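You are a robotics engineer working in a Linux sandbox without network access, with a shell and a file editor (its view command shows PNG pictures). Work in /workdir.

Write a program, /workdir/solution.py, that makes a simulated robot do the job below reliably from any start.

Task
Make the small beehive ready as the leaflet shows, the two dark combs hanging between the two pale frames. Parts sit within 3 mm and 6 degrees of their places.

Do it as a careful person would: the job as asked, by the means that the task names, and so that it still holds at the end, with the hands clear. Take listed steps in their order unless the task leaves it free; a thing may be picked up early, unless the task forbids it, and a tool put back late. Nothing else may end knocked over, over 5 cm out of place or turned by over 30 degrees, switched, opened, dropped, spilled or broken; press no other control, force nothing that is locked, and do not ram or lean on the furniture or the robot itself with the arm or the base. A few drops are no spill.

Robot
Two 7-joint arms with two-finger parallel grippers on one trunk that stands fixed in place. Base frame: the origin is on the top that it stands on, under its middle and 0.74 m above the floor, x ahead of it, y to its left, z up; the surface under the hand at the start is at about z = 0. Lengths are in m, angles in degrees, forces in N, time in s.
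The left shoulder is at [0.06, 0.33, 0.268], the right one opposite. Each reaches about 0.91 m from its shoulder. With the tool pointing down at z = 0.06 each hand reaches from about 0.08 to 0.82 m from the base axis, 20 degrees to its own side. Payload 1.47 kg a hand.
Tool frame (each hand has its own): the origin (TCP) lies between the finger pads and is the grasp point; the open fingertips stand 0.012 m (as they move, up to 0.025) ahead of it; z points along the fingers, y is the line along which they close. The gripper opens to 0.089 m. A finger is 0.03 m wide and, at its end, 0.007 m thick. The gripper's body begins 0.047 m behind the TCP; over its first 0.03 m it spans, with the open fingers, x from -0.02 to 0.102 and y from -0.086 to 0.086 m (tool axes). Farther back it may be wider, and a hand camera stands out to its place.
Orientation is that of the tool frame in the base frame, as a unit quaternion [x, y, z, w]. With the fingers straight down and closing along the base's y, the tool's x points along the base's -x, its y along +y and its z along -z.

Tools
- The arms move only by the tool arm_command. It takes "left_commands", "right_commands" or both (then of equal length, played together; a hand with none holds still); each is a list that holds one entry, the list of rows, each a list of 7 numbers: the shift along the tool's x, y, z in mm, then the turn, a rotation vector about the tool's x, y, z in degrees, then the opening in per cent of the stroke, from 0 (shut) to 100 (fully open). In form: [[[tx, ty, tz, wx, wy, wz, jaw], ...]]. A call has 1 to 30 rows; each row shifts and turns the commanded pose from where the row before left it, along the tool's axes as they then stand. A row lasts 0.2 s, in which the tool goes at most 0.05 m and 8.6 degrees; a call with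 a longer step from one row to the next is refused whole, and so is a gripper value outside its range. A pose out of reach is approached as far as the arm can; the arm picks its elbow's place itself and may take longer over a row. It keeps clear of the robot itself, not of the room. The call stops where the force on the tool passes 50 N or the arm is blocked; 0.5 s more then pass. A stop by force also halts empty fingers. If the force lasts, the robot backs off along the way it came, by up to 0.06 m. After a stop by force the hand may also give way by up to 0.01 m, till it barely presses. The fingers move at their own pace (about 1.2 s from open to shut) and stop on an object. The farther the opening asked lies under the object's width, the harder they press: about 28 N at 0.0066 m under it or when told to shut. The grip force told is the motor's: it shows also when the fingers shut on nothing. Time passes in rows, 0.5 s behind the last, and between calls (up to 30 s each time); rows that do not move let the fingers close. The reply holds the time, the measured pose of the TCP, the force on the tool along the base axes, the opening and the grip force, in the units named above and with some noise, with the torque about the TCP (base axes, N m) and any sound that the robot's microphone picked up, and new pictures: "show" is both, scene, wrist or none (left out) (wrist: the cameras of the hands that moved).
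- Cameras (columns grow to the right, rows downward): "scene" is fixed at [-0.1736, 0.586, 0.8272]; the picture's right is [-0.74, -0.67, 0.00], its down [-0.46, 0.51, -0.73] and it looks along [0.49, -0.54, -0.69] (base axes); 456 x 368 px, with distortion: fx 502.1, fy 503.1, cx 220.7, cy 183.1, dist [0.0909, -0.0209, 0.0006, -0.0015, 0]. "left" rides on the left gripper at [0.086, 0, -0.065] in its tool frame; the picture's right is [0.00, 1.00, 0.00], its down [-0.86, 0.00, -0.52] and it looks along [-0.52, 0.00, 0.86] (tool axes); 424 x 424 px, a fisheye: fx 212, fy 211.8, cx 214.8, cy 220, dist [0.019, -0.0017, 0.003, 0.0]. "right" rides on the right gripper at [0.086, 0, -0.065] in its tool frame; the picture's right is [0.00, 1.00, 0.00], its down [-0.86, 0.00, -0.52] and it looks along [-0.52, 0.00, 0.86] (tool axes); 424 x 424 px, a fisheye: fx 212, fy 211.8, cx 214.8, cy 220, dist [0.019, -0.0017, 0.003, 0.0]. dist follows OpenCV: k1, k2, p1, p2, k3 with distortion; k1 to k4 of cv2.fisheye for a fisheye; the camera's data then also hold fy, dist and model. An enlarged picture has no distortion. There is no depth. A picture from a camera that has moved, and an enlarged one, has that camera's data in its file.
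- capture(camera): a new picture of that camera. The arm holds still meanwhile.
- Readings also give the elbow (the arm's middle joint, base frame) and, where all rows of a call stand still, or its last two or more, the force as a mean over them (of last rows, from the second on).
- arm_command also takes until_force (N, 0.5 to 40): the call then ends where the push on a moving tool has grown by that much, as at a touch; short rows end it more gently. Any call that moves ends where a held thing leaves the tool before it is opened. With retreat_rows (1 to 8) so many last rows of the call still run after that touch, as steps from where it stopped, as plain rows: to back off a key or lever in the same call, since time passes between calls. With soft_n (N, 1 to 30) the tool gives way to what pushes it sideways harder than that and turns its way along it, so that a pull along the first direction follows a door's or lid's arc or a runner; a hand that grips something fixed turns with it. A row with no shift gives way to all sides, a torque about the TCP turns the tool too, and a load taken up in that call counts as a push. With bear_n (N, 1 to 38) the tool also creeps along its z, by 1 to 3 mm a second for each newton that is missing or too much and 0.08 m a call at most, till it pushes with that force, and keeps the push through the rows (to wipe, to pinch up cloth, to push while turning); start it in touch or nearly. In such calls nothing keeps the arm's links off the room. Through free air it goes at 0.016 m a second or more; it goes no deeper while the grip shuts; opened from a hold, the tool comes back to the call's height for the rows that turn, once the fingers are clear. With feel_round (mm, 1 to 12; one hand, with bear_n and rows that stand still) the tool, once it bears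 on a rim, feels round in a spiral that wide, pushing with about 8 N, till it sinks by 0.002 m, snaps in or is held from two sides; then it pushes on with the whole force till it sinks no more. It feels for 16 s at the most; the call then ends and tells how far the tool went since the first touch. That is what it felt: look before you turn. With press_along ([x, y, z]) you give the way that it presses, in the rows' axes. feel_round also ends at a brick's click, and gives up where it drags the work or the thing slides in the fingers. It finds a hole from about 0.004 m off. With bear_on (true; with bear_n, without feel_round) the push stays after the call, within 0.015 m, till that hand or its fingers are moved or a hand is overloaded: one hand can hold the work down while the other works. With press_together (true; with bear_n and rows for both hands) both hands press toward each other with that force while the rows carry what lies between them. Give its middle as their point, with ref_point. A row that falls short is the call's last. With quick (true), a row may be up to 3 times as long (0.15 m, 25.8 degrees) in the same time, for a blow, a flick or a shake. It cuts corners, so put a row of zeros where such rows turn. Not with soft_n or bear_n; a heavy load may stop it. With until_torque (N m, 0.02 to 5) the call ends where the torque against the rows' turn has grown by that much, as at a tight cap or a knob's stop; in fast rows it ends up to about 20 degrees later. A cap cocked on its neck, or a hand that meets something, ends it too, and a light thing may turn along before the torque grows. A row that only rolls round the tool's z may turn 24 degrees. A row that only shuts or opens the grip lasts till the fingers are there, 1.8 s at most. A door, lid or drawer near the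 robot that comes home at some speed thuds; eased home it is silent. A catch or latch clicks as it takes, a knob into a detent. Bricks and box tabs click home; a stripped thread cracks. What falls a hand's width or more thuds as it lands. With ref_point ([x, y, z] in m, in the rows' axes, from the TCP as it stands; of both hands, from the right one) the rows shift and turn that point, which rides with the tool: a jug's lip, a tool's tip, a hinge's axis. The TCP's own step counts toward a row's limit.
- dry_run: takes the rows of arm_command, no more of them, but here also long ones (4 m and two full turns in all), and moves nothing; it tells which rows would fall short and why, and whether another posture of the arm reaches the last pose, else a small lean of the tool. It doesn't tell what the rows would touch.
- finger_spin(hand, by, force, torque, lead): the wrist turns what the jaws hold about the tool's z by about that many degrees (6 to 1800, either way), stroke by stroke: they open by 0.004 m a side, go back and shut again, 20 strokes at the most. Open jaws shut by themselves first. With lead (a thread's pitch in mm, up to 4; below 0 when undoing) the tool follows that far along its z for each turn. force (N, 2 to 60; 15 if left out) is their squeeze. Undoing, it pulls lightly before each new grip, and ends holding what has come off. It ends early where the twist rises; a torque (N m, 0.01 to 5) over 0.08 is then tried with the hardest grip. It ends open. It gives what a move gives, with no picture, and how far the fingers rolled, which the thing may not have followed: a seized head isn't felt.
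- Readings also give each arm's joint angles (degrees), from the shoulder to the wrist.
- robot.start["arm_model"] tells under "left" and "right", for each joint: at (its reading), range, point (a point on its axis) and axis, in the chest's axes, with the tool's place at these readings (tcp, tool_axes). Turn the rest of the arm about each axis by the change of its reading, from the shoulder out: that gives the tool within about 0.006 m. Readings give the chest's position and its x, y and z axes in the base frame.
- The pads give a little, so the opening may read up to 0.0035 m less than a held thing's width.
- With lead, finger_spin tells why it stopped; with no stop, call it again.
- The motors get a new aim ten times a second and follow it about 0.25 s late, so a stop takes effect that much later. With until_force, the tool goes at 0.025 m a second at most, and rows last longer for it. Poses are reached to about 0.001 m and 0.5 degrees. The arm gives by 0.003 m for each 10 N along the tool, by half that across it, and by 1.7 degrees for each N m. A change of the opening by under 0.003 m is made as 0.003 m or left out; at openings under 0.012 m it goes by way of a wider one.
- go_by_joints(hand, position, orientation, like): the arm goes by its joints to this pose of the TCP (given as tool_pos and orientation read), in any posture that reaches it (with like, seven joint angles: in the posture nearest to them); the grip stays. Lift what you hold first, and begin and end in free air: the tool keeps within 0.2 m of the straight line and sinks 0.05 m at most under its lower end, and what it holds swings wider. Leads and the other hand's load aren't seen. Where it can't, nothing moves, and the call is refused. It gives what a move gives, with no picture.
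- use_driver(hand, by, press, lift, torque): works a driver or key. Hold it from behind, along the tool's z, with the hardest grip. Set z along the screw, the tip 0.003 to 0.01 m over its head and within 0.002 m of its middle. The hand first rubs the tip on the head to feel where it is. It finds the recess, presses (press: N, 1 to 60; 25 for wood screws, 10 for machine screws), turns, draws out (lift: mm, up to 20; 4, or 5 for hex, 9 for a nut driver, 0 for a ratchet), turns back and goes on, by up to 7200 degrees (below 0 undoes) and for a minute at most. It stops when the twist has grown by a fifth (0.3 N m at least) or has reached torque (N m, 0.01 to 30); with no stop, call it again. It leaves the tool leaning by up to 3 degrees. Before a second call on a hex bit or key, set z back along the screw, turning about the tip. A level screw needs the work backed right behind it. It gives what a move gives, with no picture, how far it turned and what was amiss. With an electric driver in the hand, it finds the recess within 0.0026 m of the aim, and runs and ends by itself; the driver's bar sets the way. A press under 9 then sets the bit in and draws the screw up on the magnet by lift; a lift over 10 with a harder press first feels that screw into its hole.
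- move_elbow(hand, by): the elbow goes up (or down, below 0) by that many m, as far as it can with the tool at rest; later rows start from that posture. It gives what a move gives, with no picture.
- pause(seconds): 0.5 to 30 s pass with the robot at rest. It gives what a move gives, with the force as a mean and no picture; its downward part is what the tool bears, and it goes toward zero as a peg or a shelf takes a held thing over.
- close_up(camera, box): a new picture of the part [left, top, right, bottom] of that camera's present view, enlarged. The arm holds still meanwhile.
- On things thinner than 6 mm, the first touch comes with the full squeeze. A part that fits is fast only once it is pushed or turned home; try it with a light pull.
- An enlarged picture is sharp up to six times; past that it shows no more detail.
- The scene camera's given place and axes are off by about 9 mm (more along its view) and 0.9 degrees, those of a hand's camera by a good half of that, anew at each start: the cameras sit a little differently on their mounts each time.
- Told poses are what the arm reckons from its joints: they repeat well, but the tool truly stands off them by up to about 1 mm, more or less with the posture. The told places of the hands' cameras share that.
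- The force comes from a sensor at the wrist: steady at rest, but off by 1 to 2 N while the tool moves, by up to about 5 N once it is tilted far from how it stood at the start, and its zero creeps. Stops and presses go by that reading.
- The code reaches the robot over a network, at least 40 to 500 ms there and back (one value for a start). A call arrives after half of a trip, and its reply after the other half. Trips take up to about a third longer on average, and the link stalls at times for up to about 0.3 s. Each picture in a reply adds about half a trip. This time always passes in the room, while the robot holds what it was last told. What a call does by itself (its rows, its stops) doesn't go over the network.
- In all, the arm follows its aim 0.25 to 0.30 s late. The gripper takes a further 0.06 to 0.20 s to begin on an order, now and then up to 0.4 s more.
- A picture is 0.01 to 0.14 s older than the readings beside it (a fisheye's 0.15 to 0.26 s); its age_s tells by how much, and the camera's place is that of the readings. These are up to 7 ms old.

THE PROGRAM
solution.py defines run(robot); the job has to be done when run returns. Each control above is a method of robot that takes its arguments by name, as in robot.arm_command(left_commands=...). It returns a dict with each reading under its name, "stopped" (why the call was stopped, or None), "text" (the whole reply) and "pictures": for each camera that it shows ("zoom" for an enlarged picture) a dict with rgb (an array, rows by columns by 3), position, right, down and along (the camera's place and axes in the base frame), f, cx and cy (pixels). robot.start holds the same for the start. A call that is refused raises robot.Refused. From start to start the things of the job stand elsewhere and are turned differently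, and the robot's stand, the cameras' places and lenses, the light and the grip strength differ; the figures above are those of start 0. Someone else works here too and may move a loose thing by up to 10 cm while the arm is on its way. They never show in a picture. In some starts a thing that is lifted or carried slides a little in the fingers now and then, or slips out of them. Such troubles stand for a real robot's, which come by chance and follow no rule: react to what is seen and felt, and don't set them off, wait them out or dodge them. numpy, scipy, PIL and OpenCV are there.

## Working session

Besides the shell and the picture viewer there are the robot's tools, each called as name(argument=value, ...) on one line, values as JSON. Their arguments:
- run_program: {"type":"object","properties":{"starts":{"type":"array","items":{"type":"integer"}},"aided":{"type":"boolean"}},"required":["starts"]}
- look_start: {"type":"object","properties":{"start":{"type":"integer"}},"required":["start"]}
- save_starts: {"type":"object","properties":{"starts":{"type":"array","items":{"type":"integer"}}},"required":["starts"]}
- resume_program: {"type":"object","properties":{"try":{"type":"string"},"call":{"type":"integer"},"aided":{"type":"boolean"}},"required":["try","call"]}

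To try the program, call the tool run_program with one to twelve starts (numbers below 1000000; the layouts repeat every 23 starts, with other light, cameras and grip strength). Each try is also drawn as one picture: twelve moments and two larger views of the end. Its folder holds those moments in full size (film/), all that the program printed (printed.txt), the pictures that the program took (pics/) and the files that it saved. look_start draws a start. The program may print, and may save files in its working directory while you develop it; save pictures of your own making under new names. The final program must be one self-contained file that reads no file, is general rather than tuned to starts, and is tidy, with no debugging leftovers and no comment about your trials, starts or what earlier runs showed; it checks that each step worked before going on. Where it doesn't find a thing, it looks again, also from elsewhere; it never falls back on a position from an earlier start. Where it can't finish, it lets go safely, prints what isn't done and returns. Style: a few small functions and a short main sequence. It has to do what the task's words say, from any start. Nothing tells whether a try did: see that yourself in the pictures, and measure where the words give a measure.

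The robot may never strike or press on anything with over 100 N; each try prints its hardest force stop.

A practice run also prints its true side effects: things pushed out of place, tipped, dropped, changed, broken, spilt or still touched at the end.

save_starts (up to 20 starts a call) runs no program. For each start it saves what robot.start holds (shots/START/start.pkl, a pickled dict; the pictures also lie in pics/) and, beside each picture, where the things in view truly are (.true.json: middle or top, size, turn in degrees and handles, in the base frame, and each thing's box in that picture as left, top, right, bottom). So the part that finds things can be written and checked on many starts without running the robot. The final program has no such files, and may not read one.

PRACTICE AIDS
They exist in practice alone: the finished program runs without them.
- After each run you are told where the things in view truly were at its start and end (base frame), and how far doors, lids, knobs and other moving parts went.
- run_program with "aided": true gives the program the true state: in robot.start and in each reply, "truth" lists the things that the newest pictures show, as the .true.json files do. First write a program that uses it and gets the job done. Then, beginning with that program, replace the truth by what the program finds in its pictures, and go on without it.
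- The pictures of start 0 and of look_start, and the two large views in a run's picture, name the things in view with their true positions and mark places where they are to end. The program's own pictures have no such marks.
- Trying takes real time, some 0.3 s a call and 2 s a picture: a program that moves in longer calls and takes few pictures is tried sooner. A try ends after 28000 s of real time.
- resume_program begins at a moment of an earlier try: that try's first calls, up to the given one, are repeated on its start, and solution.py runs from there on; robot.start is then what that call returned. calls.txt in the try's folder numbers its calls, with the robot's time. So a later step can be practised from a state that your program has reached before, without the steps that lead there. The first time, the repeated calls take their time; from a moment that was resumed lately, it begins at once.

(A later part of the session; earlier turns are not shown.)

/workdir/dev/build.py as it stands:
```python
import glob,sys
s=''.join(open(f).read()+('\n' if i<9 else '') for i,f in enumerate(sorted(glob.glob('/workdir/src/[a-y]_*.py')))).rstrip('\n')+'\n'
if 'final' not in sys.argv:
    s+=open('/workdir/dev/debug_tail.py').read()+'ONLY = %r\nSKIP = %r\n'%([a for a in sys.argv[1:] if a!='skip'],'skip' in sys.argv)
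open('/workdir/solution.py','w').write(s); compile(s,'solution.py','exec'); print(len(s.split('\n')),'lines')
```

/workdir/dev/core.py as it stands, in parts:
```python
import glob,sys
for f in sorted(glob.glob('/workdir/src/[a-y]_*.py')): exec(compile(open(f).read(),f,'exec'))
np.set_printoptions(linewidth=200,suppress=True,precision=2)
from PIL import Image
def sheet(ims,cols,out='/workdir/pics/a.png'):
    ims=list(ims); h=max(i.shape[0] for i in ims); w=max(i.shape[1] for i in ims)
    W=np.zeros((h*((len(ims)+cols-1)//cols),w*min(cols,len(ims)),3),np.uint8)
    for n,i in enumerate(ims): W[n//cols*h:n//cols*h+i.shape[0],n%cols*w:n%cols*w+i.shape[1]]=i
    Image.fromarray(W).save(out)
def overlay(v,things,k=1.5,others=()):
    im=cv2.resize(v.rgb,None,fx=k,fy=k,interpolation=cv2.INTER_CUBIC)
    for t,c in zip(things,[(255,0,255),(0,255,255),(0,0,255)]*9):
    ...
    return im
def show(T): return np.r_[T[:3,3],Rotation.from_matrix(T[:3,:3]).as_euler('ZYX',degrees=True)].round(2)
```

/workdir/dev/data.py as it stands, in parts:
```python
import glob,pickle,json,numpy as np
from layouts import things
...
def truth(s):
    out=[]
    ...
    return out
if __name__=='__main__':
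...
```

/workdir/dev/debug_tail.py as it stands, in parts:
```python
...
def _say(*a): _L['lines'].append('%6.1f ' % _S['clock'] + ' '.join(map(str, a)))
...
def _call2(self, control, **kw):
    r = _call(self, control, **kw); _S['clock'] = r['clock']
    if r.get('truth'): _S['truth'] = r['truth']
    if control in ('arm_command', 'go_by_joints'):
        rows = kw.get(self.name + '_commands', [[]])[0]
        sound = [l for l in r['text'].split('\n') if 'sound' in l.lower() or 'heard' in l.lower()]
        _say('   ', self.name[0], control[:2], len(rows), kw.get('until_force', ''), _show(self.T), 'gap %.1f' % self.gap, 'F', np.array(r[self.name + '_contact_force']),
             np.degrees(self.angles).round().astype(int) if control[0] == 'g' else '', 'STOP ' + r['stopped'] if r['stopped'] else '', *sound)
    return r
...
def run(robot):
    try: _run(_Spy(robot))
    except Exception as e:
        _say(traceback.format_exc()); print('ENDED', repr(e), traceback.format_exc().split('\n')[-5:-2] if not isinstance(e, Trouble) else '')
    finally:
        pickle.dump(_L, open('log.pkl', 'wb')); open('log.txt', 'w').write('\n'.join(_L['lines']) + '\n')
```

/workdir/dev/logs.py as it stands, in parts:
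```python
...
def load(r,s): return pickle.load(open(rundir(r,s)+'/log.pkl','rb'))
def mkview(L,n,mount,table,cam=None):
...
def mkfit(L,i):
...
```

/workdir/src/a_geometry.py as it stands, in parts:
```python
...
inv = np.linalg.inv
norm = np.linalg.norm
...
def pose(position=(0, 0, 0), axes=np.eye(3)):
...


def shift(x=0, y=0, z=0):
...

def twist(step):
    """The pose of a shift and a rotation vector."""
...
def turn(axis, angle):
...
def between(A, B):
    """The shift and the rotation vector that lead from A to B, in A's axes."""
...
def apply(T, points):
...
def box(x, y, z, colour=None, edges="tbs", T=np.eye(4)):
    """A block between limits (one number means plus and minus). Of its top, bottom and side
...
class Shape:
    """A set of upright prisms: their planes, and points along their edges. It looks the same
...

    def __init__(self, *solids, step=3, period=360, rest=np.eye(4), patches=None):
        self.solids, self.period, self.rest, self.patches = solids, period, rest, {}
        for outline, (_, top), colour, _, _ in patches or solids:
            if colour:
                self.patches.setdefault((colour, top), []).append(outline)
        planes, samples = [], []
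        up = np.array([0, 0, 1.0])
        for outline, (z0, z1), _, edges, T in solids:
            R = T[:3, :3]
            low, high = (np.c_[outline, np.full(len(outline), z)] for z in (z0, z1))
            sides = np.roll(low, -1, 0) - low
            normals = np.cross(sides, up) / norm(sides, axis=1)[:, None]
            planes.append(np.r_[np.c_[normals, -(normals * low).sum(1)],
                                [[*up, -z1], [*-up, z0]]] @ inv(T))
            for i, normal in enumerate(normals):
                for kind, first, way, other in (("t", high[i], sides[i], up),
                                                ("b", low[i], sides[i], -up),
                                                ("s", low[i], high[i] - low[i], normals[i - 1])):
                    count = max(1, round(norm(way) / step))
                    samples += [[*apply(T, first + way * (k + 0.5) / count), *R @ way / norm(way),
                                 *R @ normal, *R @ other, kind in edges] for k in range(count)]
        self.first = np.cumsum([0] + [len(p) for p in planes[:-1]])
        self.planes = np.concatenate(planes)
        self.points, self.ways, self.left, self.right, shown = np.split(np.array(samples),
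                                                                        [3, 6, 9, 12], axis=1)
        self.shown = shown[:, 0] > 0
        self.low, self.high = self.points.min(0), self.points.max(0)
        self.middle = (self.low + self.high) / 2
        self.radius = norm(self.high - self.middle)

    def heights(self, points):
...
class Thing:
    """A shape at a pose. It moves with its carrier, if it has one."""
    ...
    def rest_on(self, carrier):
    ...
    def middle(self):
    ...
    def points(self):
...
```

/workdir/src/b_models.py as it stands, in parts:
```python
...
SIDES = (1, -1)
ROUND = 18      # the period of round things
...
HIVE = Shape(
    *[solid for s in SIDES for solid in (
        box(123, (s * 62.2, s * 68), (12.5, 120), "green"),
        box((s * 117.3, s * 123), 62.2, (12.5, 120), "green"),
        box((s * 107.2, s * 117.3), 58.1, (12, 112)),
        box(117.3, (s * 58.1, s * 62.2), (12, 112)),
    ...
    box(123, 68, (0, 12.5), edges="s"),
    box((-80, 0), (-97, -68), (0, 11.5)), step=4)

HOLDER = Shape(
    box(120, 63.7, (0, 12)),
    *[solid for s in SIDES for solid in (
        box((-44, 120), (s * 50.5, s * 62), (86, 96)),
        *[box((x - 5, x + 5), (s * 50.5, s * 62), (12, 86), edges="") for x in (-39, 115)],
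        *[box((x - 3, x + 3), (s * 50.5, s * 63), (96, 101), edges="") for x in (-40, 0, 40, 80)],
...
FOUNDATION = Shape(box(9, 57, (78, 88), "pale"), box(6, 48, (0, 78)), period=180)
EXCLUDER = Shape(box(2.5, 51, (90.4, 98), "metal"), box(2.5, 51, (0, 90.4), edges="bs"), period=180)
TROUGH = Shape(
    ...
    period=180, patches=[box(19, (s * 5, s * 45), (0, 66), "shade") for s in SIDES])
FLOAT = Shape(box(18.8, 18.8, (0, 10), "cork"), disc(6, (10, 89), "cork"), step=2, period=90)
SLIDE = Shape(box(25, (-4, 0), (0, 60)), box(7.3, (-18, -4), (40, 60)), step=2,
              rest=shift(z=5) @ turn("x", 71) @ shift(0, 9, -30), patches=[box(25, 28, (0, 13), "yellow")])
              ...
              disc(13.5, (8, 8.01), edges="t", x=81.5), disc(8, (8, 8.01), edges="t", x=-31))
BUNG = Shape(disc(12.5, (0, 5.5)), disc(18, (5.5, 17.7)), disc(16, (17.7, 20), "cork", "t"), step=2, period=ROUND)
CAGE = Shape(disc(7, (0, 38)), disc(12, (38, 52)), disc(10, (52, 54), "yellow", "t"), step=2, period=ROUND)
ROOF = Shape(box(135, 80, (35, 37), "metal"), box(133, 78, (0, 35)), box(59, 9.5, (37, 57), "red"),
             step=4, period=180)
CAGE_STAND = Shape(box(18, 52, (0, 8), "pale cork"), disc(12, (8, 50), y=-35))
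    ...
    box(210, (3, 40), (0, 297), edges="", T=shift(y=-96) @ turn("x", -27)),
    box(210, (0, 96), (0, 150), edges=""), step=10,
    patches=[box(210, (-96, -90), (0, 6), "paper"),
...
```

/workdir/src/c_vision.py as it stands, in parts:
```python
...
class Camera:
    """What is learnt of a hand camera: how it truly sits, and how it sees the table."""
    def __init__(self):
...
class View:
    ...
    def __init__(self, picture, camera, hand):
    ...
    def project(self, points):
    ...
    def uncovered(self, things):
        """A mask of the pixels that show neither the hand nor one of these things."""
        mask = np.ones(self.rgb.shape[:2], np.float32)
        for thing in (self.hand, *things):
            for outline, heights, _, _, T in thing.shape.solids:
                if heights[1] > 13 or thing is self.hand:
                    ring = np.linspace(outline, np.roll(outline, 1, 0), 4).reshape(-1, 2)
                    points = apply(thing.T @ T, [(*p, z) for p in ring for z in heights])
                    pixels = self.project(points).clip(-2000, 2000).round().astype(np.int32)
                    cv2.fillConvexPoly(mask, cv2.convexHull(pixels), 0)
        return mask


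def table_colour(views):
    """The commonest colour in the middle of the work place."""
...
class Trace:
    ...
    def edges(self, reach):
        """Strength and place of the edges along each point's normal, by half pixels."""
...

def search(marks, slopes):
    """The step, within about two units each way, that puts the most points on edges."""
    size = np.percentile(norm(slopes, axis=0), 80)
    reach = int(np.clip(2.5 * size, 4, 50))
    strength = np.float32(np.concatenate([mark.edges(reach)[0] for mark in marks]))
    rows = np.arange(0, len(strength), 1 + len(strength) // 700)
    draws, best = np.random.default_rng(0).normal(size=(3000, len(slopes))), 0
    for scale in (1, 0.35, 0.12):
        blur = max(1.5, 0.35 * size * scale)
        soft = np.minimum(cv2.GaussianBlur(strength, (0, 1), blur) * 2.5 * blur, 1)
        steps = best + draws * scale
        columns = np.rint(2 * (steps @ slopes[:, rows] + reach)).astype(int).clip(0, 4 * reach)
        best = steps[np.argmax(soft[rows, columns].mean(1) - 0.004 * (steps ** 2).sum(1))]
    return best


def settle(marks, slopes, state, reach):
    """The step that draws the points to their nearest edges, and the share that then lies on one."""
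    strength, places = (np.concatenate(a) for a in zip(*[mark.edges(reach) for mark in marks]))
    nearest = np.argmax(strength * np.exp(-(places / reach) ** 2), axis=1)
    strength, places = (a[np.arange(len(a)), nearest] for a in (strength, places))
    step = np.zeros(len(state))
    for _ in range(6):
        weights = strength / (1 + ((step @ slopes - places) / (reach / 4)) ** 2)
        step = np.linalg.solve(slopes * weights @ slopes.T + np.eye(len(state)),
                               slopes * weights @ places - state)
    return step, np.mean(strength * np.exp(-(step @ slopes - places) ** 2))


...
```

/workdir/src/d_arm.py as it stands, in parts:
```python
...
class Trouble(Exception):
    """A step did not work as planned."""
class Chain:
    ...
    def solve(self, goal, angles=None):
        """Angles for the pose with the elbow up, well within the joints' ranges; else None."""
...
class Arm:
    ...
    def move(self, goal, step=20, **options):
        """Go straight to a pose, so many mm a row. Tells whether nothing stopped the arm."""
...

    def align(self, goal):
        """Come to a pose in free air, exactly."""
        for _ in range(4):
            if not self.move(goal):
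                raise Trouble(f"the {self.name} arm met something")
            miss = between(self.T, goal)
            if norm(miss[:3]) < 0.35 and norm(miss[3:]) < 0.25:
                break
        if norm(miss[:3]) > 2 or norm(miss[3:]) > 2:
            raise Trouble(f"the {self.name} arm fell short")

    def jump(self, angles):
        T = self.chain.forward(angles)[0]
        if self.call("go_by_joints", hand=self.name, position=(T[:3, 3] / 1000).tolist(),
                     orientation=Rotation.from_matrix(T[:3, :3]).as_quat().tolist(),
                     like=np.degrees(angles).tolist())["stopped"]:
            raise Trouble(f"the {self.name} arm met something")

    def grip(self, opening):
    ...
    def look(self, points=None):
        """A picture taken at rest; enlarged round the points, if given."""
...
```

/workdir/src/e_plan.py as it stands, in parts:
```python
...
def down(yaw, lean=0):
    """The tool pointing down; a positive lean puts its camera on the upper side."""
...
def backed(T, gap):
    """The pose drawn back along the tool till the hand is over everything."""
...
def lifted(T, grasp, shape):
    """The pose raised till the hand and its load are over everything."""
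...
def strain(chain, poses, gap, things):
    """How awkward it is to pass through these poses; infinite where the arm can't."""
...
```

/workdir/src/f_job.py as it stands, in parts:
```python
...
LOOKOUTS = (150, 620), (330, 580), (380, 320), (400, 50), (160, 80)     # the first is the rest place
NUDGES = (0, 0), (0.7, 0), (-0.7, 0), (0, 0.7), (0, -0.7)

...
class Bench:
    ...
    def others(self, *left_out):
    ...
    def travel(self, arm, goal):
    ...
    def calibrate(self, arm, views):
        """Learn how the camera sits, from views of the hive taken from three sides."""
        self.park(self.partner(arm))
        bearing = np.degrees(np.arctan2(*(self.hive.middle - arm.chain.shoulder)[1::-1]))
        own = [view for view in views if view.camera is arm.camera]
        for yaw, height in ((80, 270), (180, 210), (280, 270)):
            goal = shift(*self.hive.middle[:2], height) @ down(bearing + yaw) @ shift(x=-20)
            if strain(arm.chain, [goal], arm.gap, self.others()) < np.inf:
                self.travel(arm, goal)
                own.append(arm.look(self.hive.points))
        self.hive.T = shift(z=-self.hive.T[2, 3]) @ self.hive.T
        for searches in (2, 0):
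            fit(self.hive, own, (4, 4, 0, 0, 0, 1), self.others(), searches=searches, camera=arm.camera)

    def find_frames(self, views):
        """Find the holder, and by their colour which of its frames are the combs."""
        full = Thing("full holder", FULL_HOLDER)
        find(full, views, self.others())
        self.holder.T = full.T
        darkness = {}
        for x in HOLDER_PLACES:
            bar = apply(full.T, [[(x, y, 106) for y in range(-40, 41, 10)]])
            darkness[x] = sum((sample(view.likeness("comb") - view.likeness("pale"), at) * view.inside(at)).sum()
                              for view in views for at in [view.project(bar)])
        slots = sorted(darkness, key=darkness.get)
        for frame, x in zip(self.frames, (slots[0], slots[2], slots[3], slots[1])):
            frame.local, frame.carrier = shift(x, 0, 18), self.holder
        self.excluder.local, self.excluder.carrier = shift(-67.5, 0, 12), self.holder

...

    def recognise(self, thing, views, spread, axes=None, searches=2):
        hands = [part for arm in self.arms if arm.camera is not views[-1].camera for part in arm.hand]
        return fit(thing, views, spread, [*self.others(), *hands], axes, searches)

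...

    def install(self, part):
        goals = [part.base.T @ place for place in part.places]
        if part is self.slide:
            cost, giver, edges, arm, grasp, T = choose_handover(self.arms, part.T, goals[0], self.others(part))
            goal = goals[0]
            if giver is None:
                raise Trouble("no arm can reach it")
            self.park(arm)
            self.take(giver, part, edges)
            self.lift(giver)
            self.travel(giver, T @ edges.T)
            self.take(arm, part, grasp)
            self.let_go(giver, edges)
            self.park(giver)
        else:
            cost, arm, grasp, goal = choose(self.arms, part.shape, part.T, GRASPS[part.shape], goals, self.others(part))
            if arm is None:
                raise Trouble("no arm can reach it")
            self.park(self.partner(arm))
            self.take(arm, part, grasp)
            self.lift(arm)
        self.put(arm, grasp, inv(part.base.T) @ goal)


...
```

```bash
cd /workdir; python3 - <<'EOF'
import re
p='src/a_geometry.py'; s=open(p).read()
s=s.replace("def __init__(self, *solids, step=3, period","def __init__(self, *solids, density=2, period")
s=s.replace("count = max(1, round(norm(way) / step))","count = max(1, round(density * np.sqrt(norm(way))))")
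open(p,'w').write(s)
p='src/b_models.py'; s=open(p).read()
s=s.replace(", step=4)",", density=1.5)").replace(", step=2, period=ROUND",", density=1, period=ROUND").replace(", step=2,",",").replace("step=4, period","period").replace(", step=10,",", density=1.5,").replace("step=15","density=0.7").replace("step=6","density=1").replace("step=12","density=0.8")
open(p,'w').write(s)
p='src/c_vision.py'; s=open(p).read()
s=s.replace("if heights[1] > 13 or thing is self.hand:","if thing.shape is not HOLDER or heights[1] > 12:")
s+='''

def calibrate(camera, hive, close, wide):
    """Learn how a camera sits, so that its close and wide views of the hive agree."""
    start, corners = shift(z=-hive.T[2, 3]) @ hive.T, hive.shape.points[::50]
    seen = []
    for view in close:
        hive.T = start
        fit(hive, [view], (6, 6, 4, 0.4, 0.4, 1), searches=3)
        seen.append(inv(view.T) @ hive.T)

    def misses(state):
        camera.mount, hive.T = twist(state[:6]), start @ shift(*state[6:8]) @ turn("z", state[8])
        apart = [apply(view.T @ T, corners) - apply(hive.T, corners) for view, T in zip(close, seen)]
        return np.r_[np.ravel(apart), state[:6] * (0.3, 0.3, 0.3, 4, 4, 4)]

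    misses(least_squares(misses, np.zeros(9)).x)
    return fit(hive, close + wide, (2, 2, 0, 0, 0, 0.5), searches=0, camera=camera)
'''
open(p,'w').write(s)
EOF
grep -n "density\|step" src/b_models.py | cut -c1-150; cat > dev/t_cal.py <<'EOF'
from logs import *
from data import truth
r=sys.argv[1]
_fit=fit
def fit(*a,**k):
    q=_fit(*a,**k); print('%.2f'%q,end=' '); return q
import core; core.fit=fit
for s in sys.argv[2:]:
    L=load(r,s); tr=[t for t in truth(int(s)%23) if t['name']=='hive box'][0]
    T=shift(tr['centre'][0]*1000,tr['centre'][1]*1000)@turn('z',tr['yaw'])@shift(0,14.5)
    for arm in('left','right'):
        cam=Camera(); V=[mkview(L,n,0,0,cam) for n,v in enumerate(L['views'][:18]) if v['arm']==arm]
        wide=[v for v in V if v.fisheye is not None]; cam.table=table_colour(wide)
        h=Thing('hive',HIVE,L['fits'][0]['T0'])
        calibrate(cam,h,[v for v in V if v.fisheye is None],wide)
        print(s,arm,between(T,h.T)[[0,1,5]],between(np.eye(4),cam.mount))
EOF
cd dev; OMP_NUM_THREADS=1 python3 t_cal.py 14 0 5
```

```text
22:    box((-80, 0), (-97, -68), (0, 11.5)), density=1.5)
30:        *[box((x + s * 3.6, x + s * 8.3), 19.7, (12, 34)) for x in (-104.8, -67.5)])], density=1.5)
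33:                    *[box((x - 4, x + 4), 48, (18, 96), edges="") for x in HOLDER_PLACES], density=1.5)
48:BUNG = Shape(disc(12.5, (0, 5.5)), disc(18, (5.5, 17.7)), disc(16, (17.7, 20), "cork", "t"), density=1, period=ROUND)
49:CAGE = Shape(disc(7, (0, 38)), disc(12, (38, 52)), disc(10, (52, 54), "yellow", "t"), density=1, period=ROUND)
56:    box(210, (0, 96), (0, 150), edges=""), density=1.5,
60:              disc(52, (0, 70)), box((-120, 64), 34, (0, 105)), box((-80, 20), 20, (105, 350)), density=0.7)
75:        box(15, (s * half, s * (half + 52)), (-75, tip - 58)))], box((-20, 30), 50, (-100, -47)), density=1)
79:              box((30, 115), 15, (-125, -90)), box((76, 115), 15, (-100, -62)), density=0.8)
0.79 0.77 0.74 0.74 0 left [-0.1   0.22 -0.46] [-3.78  1.45 -4.49 -0.29  0.24  0.63]
0.83 0.84 0.81 0.78 0 right [-0.03  0.15 -0.34] [ 2.66  2.05  5.55  0.4   0.08 -0.52]
0.69 0.73 0.69 0.65 5 left [ 0.92  0.59 -0.38] [ 0.97 -1.16  1.15  0.49 -0.4   0.12]
0.67 0.65 0.72 0.63 5 right [ 0.41 -0.3  -0.31] [ 3.54 -5.23 -1.42 -0.08 -0.01 -0.38]
```

```bash
cd /workdir/dev; export OMP_NUM_THREADS=1; cat > t1.py <<'EOF'
from logs import *
L=load(14,0)
t,V,O,f=mkfit(L,6); t.T=shift(272.5,380.3,12)@turn('z',-96)
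for v in V:
    print(fit(t,[v],(2,2,0,0,0,2),O),show(t.T))
T0=t.T
print('free',fit(t,V,(2,2,2,1,1,2),O),show(t.T)); t.T=T0
ims=[]
def crop(v,t,p,O=(),k=5,h=35):
    u=v.project(apply(t.T,p)).round().astype(int).clip(h,424-h); im=overlay(v,[t],k,O); return im[(u[1]-h)*k:(u[1]+h)*k,(u[0]-h)*k:(u[0]+h)*k]
P=[(0,-51,0),(0,-51,98),(0,51,98)]
sg=1 if norm(apply(t.T,P[0])-V[1].T[:3,3])<norm(apply(t.T,(0,51,0))-V[1].T[:3,3]) else -1
P=np.array(P)*(1,sg,1)
ims+=[crop(V[1],t,p,O) for p in P]
Tg=shift(274.6,380.4,119.3)@pose(axes=Rotation.from_euler('ZYX',[-5.8,.5,179.9],degrees=True).as_matrix())
hold=inv(Tg)@T0; print('hold',between(hold,np.eye(4)))
for i in(7,9):
    t,V,O,f=mkfit(L,i); A=V[0].hand.T; t.T=A@hold
    if i==9: ims+=[crop(V[0],t,p,O) for p in P]
    q=fit(t,V,(2,.7,2,.7,2,1.5),O,A@shift(z=15)); print(q,between(A@shift(z=15),t.T@inv(A@hold)@A@shift(z=15)))
ims+=[crop(V[0],t,p,O) for p in P]
sheet(ims,3)
EOF
python3 t1.py
```

```text
0.7052348715557037 [274.68 380.48  12.   -95.97   0.     0.  ]
0.7240020094626549 [272.01 380.23  12.   -95.96   0.     0.  ]
free 0.6980522037455319 [274.1  380.04  13.5  -95.97  -0.31   0.8 ]
hold [ -0.43   2.56 107.3  126.8  127.15  -0.44]
0.8735250601845496 [-1.2  -0.36  4.05 -0.01  0.38  0.05]
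0.8075614522796205 [-0.45 -0.58  1.15 -0.08  0.56 -0.05]
```

View /workdir/pics/a.png

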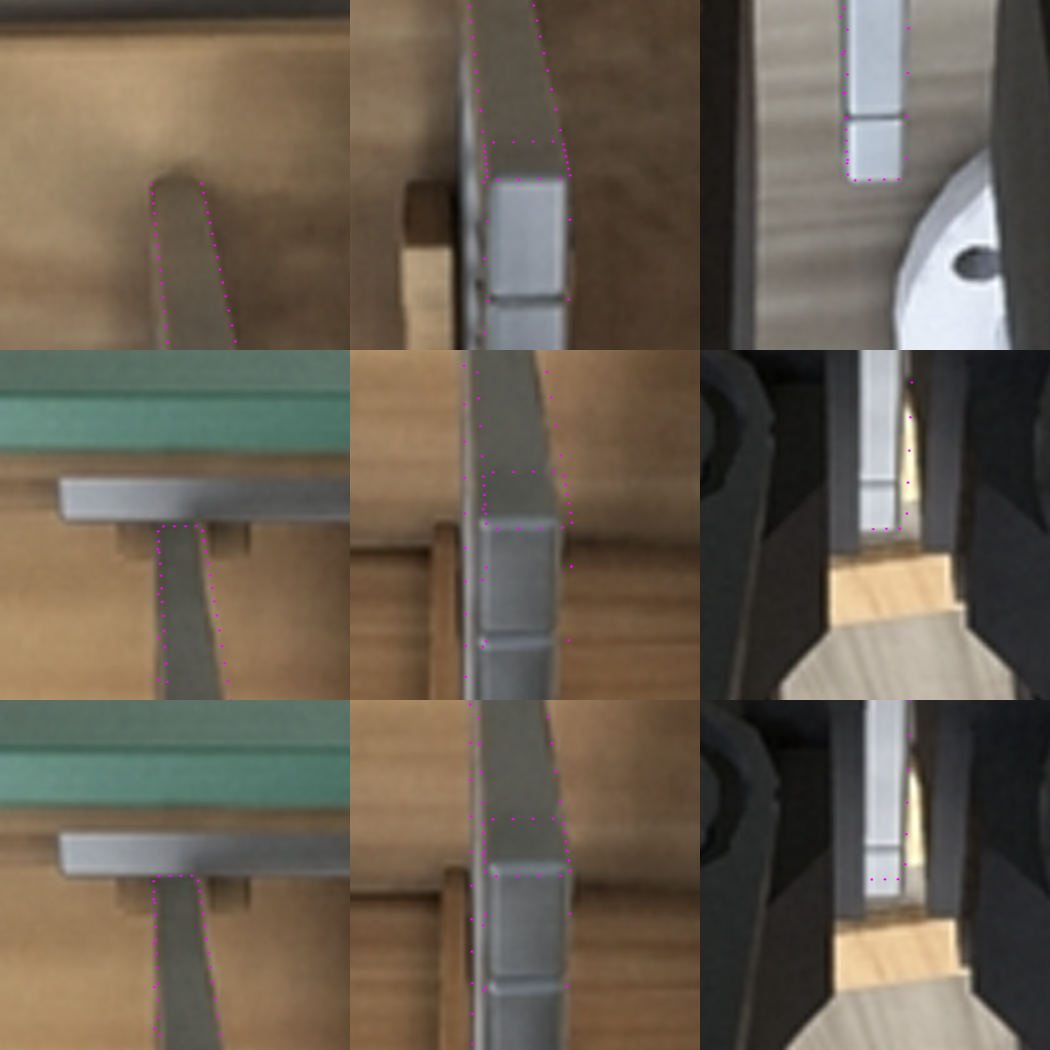

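```bash
cd /workdir; python3 - <<'EOF'
p='src/c_vision.py'; s=open(p).read()
a=s.index('def search('); b=s.index('def settle(')
s=s[:a]+'''def importance(slopes):
    """Weights that sum to one and favour the points which alone fix some part of the pose."""
    leverage = (slopes * np.linalg.solve(slopes @ slopes.T + 30 * np.eye(len(slopes)), slopes)).sum(0)
    return (leverage / leverage.sum() + 1 / len(leverage)) / 2


def search(marks, slopes):
    """The step, within about two units each way, that puts the most points on edges."""
    size = np.percentile(norm(slopes, axis=0), 90)
    reach = int(np.clip(2.5 * size, 4, 60))
    strength = np.float32(np.concatenate([mark.edges(reach)[0] for mark in marks]))
    rows = np.arange(0, len(strength), 1 + len(strength) // 700)
    weights = importance(slopes[:, rows])
    draws, best = np.random.default_rng(0).normal(size=(3000, len(slopes))), 0
    draws[0] = 0
    for scale in (1, 0.35, 0.12):
        blur = max(2, 0.35 * size * scale)
        soft = np.minimum(cv2.GaussianBlur(strength, (0, 1), blur) * 2.5 * blur, 1)
        steps = best + draws * scale
        columns = np.rint(2 * (steps @ slopes[:, rows] + reach)).astype(int).clip(0, 4 * reach)
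        best = steps[np.argmax(soft[rows, columns] @ weights - 0.006 * (steps ** 2).sum(1))]
    return best


'''+s[b:]
s=s.replace("return step, np.mean(strength * np.exp(-(step @ slopes - places) ** 2))","return step, strength * np.exp(-(step @ slopes - places) ** 2) @ importance(slopes)")
open(p,'w').write(s)
p='src/b_models.py'; s=open(p).read()
s=s.replace('Shape(box(2.5, 51, (90.4, 98), "metal"), box(2.5, 51, (0, 90.4), edges="bs"), period=180)','Shape(box(2.5, 51, (0, 98), "metal"), period=180)')
open(p,'w').write(s)
EOF
cd dev; cat > t1.py <<'EOF'
from logs import *
L=load(14,0); rng=np.random.default_rng(1)
t,V,O,f=mkfit(L,6); T0=shift(272.3,380.3,12)@turn('z',-96)
for v in V:
  for k in range(5):
    t.T=T0@twist(rng.normal(size=6)*(3,3,0,0,0,3))
    print('%.2f'%fit(t,[v],(4,4,0.3,0.2,0.2,4),O),show(t.T))
Tg=shift(274.6,380.4,119.3)@pose(axes=Rotation.from_euler('ZYX',[-5.8,.5,179.9],degrees=True).as_matrix())
hold=inv(Tg)@T0
for i in(7,9):
  for k in range(6):
    t,V,O,f=mkfit(L,i); A=V[0].hand.T; X=A@shift(z=15); d=rng.normal(size=6)*(2,.5,2,.3,2,.5)*(k>0); t.T=X@twist(d)@inv(X)@A@hold
    q=fit(t,V,(2,.7,2,.7,2,1.5),O,X); print('%.2f'%q,d,between(X,t.T@inv(A@hold)@X))
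EOF
OMP_NUM_THREADS=1 python3 t1.py
```

```text
0.79 [272.16 380.38  12.06 -96.13  -0.18   0.01]
0.75 [272.13 380.43  12.05 -96.13  -0.05  -0.  ]
0.78 [272.18 380.43  12.07 -96.07  -0.17   0.01]
0.79 [272.16 380.4   12.06 -96.11  -0.18   0.01]
0.78 [272.12 380.38  12.04 -96.12  -0.19  -0.  ]
0.80 [271.89 380.25  12.04 -95.99  -0.01  -0.05]
0.60 [264.75 380.91  12.03 -95.92  -0.04  -0.01]
0.80 [271.92 380.25  12.04 -95.99  -0.01  -0.05]
0.80 [271.94 380.25  12.05 -95.98   0.    -0.04]
0.80 [271.9  380.26  12.04 -95.99  -0.    -0.05]
0.90 [ 0.  0. -0. -0.  0. -0.] [ 0.17 -0.57 -0.05 -0.13 -0.3   0.14]
0.79 [ 0.47  0.38 -3.3   0.08  2.45 -0.15] [ 0.32  0.35 -0.33 -0.24 -0.26 -1.09]
0.79 [-1.62  0.38  0.51  0.27 -0.69 -0.74] [ 0.17  0.37 -0.07 -0.23 -0.28 -1.09]
0.81 [-0.22 -0.22  1.55  0.06 -3.26 -0.6 ] [-1.5   0.4   4.08  0.12  0.38 -0.75]
0.79 [ 1.77  0.34 -1.28 -0.    0.89  0.23] [ 0.28  0.35 -0.25 -0.25 -0.28 -1.09]
0.79 [ 1.75  0.13 -0.19 -0.08  2.11 -1.13] [ 0.25  0.35 -0.18 -0.26 -0.26 -1.1 ]
0.82 [-0.  0. -0.  0. -0.  0.] [ 0.01 -0.56 -0.64 -0.12  0.28 -0.12]
0.82 [-0.25  0.33  2.44  0.11 -1.75 -0.76] [-1.12  0.28  3.71 -0.11  0.47 -1.  ]
0.83 [ 3.51 -0.06 -1.38  0.04 -0.38  0.43] [ 0.5  -0.58 -1.77 -0.12  0.12 -0.15]
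0.80 [ 0.07  0.01 -1.43  0.14 -2.07  0.33] [ 1.87 -0.01 -3.44 -0.29 -0.59 -1.23]
0.70 [ 3.05 -0.76 -4.93  0.19  5.1  -0.5 ] [ 4.91 -1.16 -3.71 -0.51  6.   -0.22]
0.77 [-2.5   0.29 -1.68 -0.15 -0.7   0.27] [ 0.03  0.14 -0.66 -0.22  0.29 -1.07]
```

```bash
cd /workdir; python3 - <<'EOF'
p='src/d_arm.py'; s=open(p).read()
a=s.index('    def align('); b=s.index('    def jump(')
s=s[:a]+'''    def slide(self, way, step=20, **options):
        return self.move(shift(*way) @ self.T, step, **options)

    def align(self, goal, point=(0, 0, 20)):
        """Come to a pose in free air, and bring this point of the tool to its place exactly.
        The motors take whole millimetres and half degrees."""
        free = self.move(goal)
        for _ in range(3):
            miss = between(self.T, goal)
            if free and abs(miss[3:]).max() > 0.35:
                free = self.move(self.T @ twist(miss * (0, 0, 0, 0.6, 0.6, 0.6)))
        for _ in range(2):
            miss = apply(goal, point) - apply(self.T, point)
            if free and abs(miss[:2]).max() > 0.6:
                free = self.slide(miss.round())
        if not free or norm(between(self.T, goal)) > 4:
            raise Trouble(f"the {self.name} arm did not reach its place")

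'''+s[b:]
open(p,'w').write(s)
p='src/b_models.py'; s=open(p).read()
s=s.replace('Shape(box(2.5, 51, (0, 98), "metal"), period=180)','Shape(box(2.5, 43.7, (0, 98), "metal", "t"), *[box(2.5, (s * 44.2, s * 51), (0, 98)) for s in SIDES], period=180)')
open(p,'w').write(s)
p='src/f_job.py'; s=open(p).read()
s=s.replace("NUDGES = (0, 0), (0.7, 0), (-0.7, 0), (0, 0.7), (0, -0.7)","NUDGES = np.array([(x, y, 0) for x, y in product(range(-2, 3), repeat=2) if x * x + y * y < 5])")
a=s.index('        own = [view for view'); b=s.index('    def find_frames')
s=s[:a]+'''        close = []
        for yaw, height in ((80, 270), (180, 210), (280, 270)):
            goal = shift(*self.hive.middle[:2], height) @ down(bearing + yaw) @ shift(x=-20)
            if strain(arm.chain, [goal], arm.gap, self.others()) < np.inf:
                self.travel(arm, goal)
                close.append(arm.look(self.hive.points))
        calibrate(arm.camera, self.hive, close, [view for view in views if view.camera is arm.camera])

'''+s[b:]
s=s.replace("self.holder.T = full.T\n","self.holder.T = shift(z=-full.T[2, 3]) @ full.T\n")
a=s.index('    def recognise('); b=s.index('    def install(')
s=s[:a]+'''    def measure(self, thing, views, spread, axes=None, searches=2):
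        hands = [part for arm in self.arms if arm.camera is not views[-1].camera for part in arm.hand]
        return fit(thing, views, spread, [*self.others(), *hands], axes, searches)

    def follow(self, thing, view, near, far, axes=None):
        """Correct a known pose; a far one counts only if it fits clearly better."""
        share, T = self.measure(thing, [view], near, axes, 0), thing.T
        other = self.measure(thing, [view], far, axes, 3)
        if other < share + 0.07:
            thing.T = T
        return max(share, other)

    def take(self, arm, part, grasp):
        """Come over the part, look twice on the way to it, and grip it."""
        height, tilt = (2, 2) if part.shape is SLIDE else (0.3, 0.2) if part.carrier is self.holder else (2, 0.3)
        arm.grip(grasp.gap)
        self.travel(arm, backed(part.T @ grasp.T, grasp.gap))
        views = [arm.look(part.points)]
        self.measure(part, views, (3, 3, height, tilt, tilt, 3), searches=3)
        arm.move(part.T @ grasp.T @ shift(z=-40))
        views.append(arm.look(part.points))
        self.follow(part, views[1], (1, 1, height / 2, tilt, tilt, 1), (3, 3, height, tilt, tilt, 3))
        self.measure(part, views, (1, 1, height, tilt, tilt, 1), searches=0)
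        arm.align(part.T @ grasp.T @ shift(z=-24))
        if not arm.slide((part.T @ grasp.T - arm.T)[:3, 3].round(), 3, until_force=4):
            raise Trouble("the fingers met something")
        arm.grip(0)
        if not -4.5 < arm.gap - grasp.width < 1.5:
            raise Trouble("the grip missed")
        part.rest_on(arm)
        arm.load = part
        off = between(inv(grasp.T), part.local)
        apart = between(np.eye(4), part.local @ grasp.T) * (0, 1, 0, 1, 0, part.shape.period == 180 or part.shape.period == 360)
        part.local = inv(twist(apart)) @ part.local

    def lift(self, arm):
        height = (lifted(arm.T, arm.load.local, arm.load.shape) - arm.T)[2, 3]
        if not (arm.slide((0, 0, 24), 4) and arm.slide((0, 0, height - 24), 12)):
            raise Trouble("it did not come up")

    def let_go(self, arm, grasp):
        arm.load = None
        arm.grip(grasp.gap)
        arm.move(arm.T @ shift(z=-24), 6)
        arm.move(backed(arm.T, arm.gap))

    def put(self, arm, grasp, place):
        """Bring the load over its place, look at both, and ease it home."""
        part = arm.load
        off_wall = -7 * (part.shape is SLIDE)

        def above(y, z):
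            return part.base.T @ shift(0, y, z) @ place @ inv(part.local)

        def lead():
            return apply(part.local, (0, 0, 78 if part in self.frames else 0))

        def height():
            return (apply(arm.T, lead()) - apply(above(0, 0), lead()))[2]

        def lower(z, step, force):
            return height() < z + 0.5 or arm.slide((0, 0, z - height()), step, until_force=force)

        self.travel(arm, lifted(above(off_wall, 0), part.local, part.shape))
        for y, z in ((off_wall, part.entry + 10), (0, part.entry + 4)):
            view = arm.look(np.r_[part.points, apply(part.base.T @ place, part.shape.points)])
            self.follow(part, view, (0.7, 0.5, 0.5, 0.3, 0.5, 0.5), (3, 0.1, 3, 0.1, 3, 0.1), arm.T @ shift(z=15))
            self.follow(self.hive, view, (1, 1, 0.5, 0, 0, 0.5), (3, 3, 0.5, 0, 0, 2))
            if part.base is not self.hive:
                self.measure(part.base, [view], (0.5, 0.5, 0.5, 0, 0, 0.5), searches=0)
            arm.align(above(y, height()), lead())
            if not lower(z, 5, 5):
                raise Trouble("it met something")
        miss, last = (apply(above(0, height()), lead()) - apply(arm.T, lead())), None
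        for nudge in sorted(NUDGES, key=lambda nudge: norm(nudge - miss)):
            arm.slide(nudge if last is None else nudge - last + (0, 0, 2))
            last = nudge
            if lower(max(4, part.entry - 14), 1.5, 3) and lower(4, 5, 5):
                lower(-3, 1, 3)
            if height() < min(3.5, part.entry / 2):
                break
        else:
            raise Trouble("it would not go in")
        part.T = shift(z=-height()) @ part.T
        part.rest_on(part.base)
        self.let_go(arm, grasp)
        self.follow(part, arm.look(part.points), (1, 1, 0.5, 0.5, 0.5, 1), (2, 2, 2, 2, 2, 2))

'''+s[b:]
s=s.replace("        off = between(inv(grasp.T), part.local)\n","")
open(p,'w').write(s)
p='dev/debug_tail.py'; s=open(p).read()
s=s.replace("'STOP ' + r['stopped'] if","'STOP ' + r['stopped'].replace('the force on the tool changed by as much as was asked', 'touch').replace('stopped in ', '').split(';')[0] if")
s=s.replace("_say(traceback.format_exc());","_say(traceback.format_exc() if not isinstance(e, Trouble) else '');")
open(p,'w').write(s)
EOF
cd dev; python3 build.py skip
```

```text
1130 lines
```

run_program(starts=[0,5,10], aided=true)

```text
start 0: the program ran to its end; ended at 248 s after 170 calls; force stops 0; side effects: hive float is still touched; picture: runs/016_start0/film.png
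truly, at the start (base frame, m): hive box middle [0.341, -0.004, 0.06], turned -13.0 degrees; foundation frame middle [0.259, 0.253, 0.062], turned -96.0 degrees; comb frame middle [0.268, 0.332, 0.062], turned -96.0 degrees; comb frame middle [0.255, 0.213, 0.062], turned -96.0 degrees; foundation frame middle [0.263, 0.293, 0.062], turned -96.0 degrees; queen excluder middle [0.273, 0.38, 0.061], turned -96.0 degrees; entrance slide middle [0.29, 0.474, 0.005], turned -15.0 degrees; feeder trough middle [0.617, 0.343, 0.049], turned 99.0 degrees; cork float middle [0.119, 0.028, 0.045], turned -89.0 degrees; cork float middle [0.479, 0.329, 0.045], turned -179.0 degrees; crown board middle [0.269, -0.279, 0.012], turned -87.0 degrees; queen cage middle [0.177, -0.502, 0.027], turned -133.0 degrees; feed bung middle [0.381, -0.572, 0.01], turned 16.0 degrees; hive roof middle [0.508, -0.269, 0.029], turned 176.0 degrees; frame holder middle [0.265, 0.313, 0.051], turned -96.0 degrees; leaflet middle [0.637, 0.069, 0.133], turned -81.0 degrees
truly, at the end (base frame, m): hive box middle [0.341, -0.004, 0.06], turned -13.0 degrees; foundation frame middle [0.259, 0.253, 0.062], turned -96.0 degrees; comb frame middle [0.268, 0.332, 0.062], turned -96.0 degrees; comb frame middle [0.255, 0.213, 0.062], turned -96.0 degrees; foundation frame middle [0.263, 0.293, 0.062], turned -96.0 degrees; queen excluder middle [0.391, -0.001, 0.061], turned -13.0 degrees; entrance slide middle [0.29, 0.474, 0.005], turned -15.0 degrees; feeder trough middle [0.424, -0.009, 0.061], turned 165.0 degrees; cork float middle [0.119, 0.028, 0.045], turned -89.0 degrees; cork float middle [0.418, -0.035, 0.125], turned -23.0 degrees; crown board middle [0.269, -0.279, 0.012], turned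 -87.0 degrees; queen cage middle [0.177, -0.502, 0.027], turned -133.0 degrees; feed bung middle [0.381, -0.572, 0.01], turned 16.0 degrees; hive roof middle [0.508, -0.269, 0.029], turned 176.0 degrees; leaflet middle [0.637, 0.069, 0.133], turned -81.0 degrees; frame holder middle [0.265, 0.313, 0.051], turned -96.0 degrees
248 float trouble: it would not go in
ENDED Trouble('it would not go in')

start 5: the program ran to its end; ended at 551 s after 368 calls; force stops 0; side effects: hive crown is still touched; picture: runs/016_start5/film.png
truly, at the start (base frame, m): hive box middle [0.349, -0.192, 0.06], turned 91.0 degrees; foundation frame middle [0.294, 0.038, 0.062], turned -86.0 degrees; comb frame middle [0.288, 0.118, 0.062], turned -86.0 degrees; comb frame middle [0.297, -0.001, 0.062], turned -86.0 degrees; foundation frame middle [0.291, 0.078, 0.062], turned -86.0 degrees; queen excluder middle [0.284, 0.166, 0.061], turned -86.0 degrees; entrance slide middle [0.489, 0.157, 0.005], turned -71.0 degrees; feeder trough middle [0.415, 0.001, 0.049], turned -9.0 degrees; cork float middle [0.104, -0.042, 0.045], turned 49.0 degrees; cork float middle [0.382, 0.313, 0.045], turned -97.0 degrees; crown board middle [0.273, -0.48, 0.012], turned -88.0 degrees; queen cage middle [0.32, -0.682, 0.035], turned 169.0 degrees; feed bung middle [0.151, -0.472, 0.01], turned 8.0 degrees; hive roof middle [0.448, -0.58, 0.029], turned -88.0 degrees; frame holder middle [0.289, 0.098, 0.051], turned -86.0 degrees; leaflet middle [0.615, -0.161, 0.133], turned -78.0 degrees
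truly, at the end (base frame, m): hive box middle [0.349, -0.192, 0.06], turned 91.0 degrees; foundation frame middle [0.335, -0.277, 0.066], turned 91.0 degrees; comb frame middle [0.336, -0.241, 0.066], turned 90.0 degrees; comb frame middle [0.334, -0.206, 0.066], turned -89.0 degrees; foundation frame middle [0.333, -0.17, 0.066], turned -89.0 degrees; queen excluder middle [0.335, -0.145, 0.061], turned 91.0 degrees; entrance slide middle [0.413, -0.231, 0.042], turned 90.0 degrees; feeder trough middle [0.334, -0.11, 0.061], turned 90.0 degrees; cork float middle [0.31, -0.111, 0.061], turned 91.0 degrees; cork float middle [0.359, -0.11, 0.061], turned 1.0 degrees; crown board middle [0.273, -0.481, 0.012], turned -88.0 degrees; queen cage middle [0.32, -0.682, 0.035], turned 169.0 degrees; feed bung middle [0.151, -0.472, 0.01], turned 8.0 degrees; hive roof middle [0.448, -0.58, 0.029], turned -88.0 degrees; cage holder middle [0.268, -0.673, 0.025], turned -82.0 degrees; honey crock middle [0.68, -0.65, 0.05], turned -90.0 degrees
551 crown board trouble: the grip missed
ENDED Trouble('the grip missed')

start 10: the program ran to its end; ended at 163 s after 111 calls; force stops 0; side effects: hive excluder is still touched; picture: runs/016_start10/film.png
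truly, at the start (base frame, m): hive box middle [0.345, -0.215, 0.06], turned -170.0 degrees; foundation frame middle [0.213, 0.004, 0.062], turned -74.0 degrees; comb frame middle [0.191, 0.081, 0.062], turned -74.0 degrees; comb frame middle [0.224, -0.035, 0.062], turned -74.0 degrees; foundation frame middle [0.202, 0.042, 0.062], turned -74.0 degrees; queen excluder middle [0.178, 0.127, 0.061], turned -74.0 degrees; entrance slide middle [0.464, 0.229, 0.005], turned -141.0 degrees; feeder trough middle [0.46, 0.022, 0.049], turned -176.0 degrees; cork float middle [0.475, -0.071, 0.045], turned 99.0 degrees; cork float middle [0.175, 0.281, 0.045], turned 47.0 degrees; crown board middle [0.275, -0.49, 0.012], turned -90.0 degrees; queen cage middle [0.242, -0.67, 0.027], turned -75.0 degrees; feed bung middle [0.11, -0.518, 0.01], turned 7.0 degrees; hive roof middle [0.447, -0.528, 0.029], turned -86.0 degrees; leaflet middle [0.689, -0.191, 0.133], turned -90.0 degrees; frame holder middle [0.197, 0.061, 0.051], turned -74.0 degrees
truly, at the end (base frame, m): hive box middle [0.344, -0.214, 0.06], turned -171.0 degrees; foundation frame middle [0.213, 0.004, 0.062], turned -74.0 degrees; comb frame middle [0.191, 0.081, 0.062], turned -74.0 degrees; comb frame middle [0.224, -0.035, 0.062], turned -74.0 degrees; foundation frame middle [0.202, 0.042, 0.062], turned -74.0 degrees; queen excluder middle [0.299, -0.237, 0.061], turned 9.0 degrees; entrance slide middle [0.464, 0.229, 0.005], turned -141.0 degrees; feeder trough middle [0.46, 0.022, 0.049], turned -176.0 degrees; cork float middle [0.475, -0.071, 0.045], turned 99.0 degrees; cork float middle [0.175, 0.281, 0.045], turned 47.0 degrees; crown board middle [0.275, -0.49, 0.012], turned -90.0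 degrees; queen cage middle [0.242, -0.67, 0.027], turned -75.0 degrees; feed bung middle [0.11, -0.518, 0.01], turned 7.0 degrees; hive roof middle [0.447, -0.528, 0.029], turned -86.0 degrees; frame holder middle [0.197, 0.061, 0.051], turned -74.0 degrees; leaflet middle [0.689, -0.191, 0.133], turned -90.0 degrees
163 queen excluder trouble: it would not go in
ENDED Trouble('it would not go in')
```

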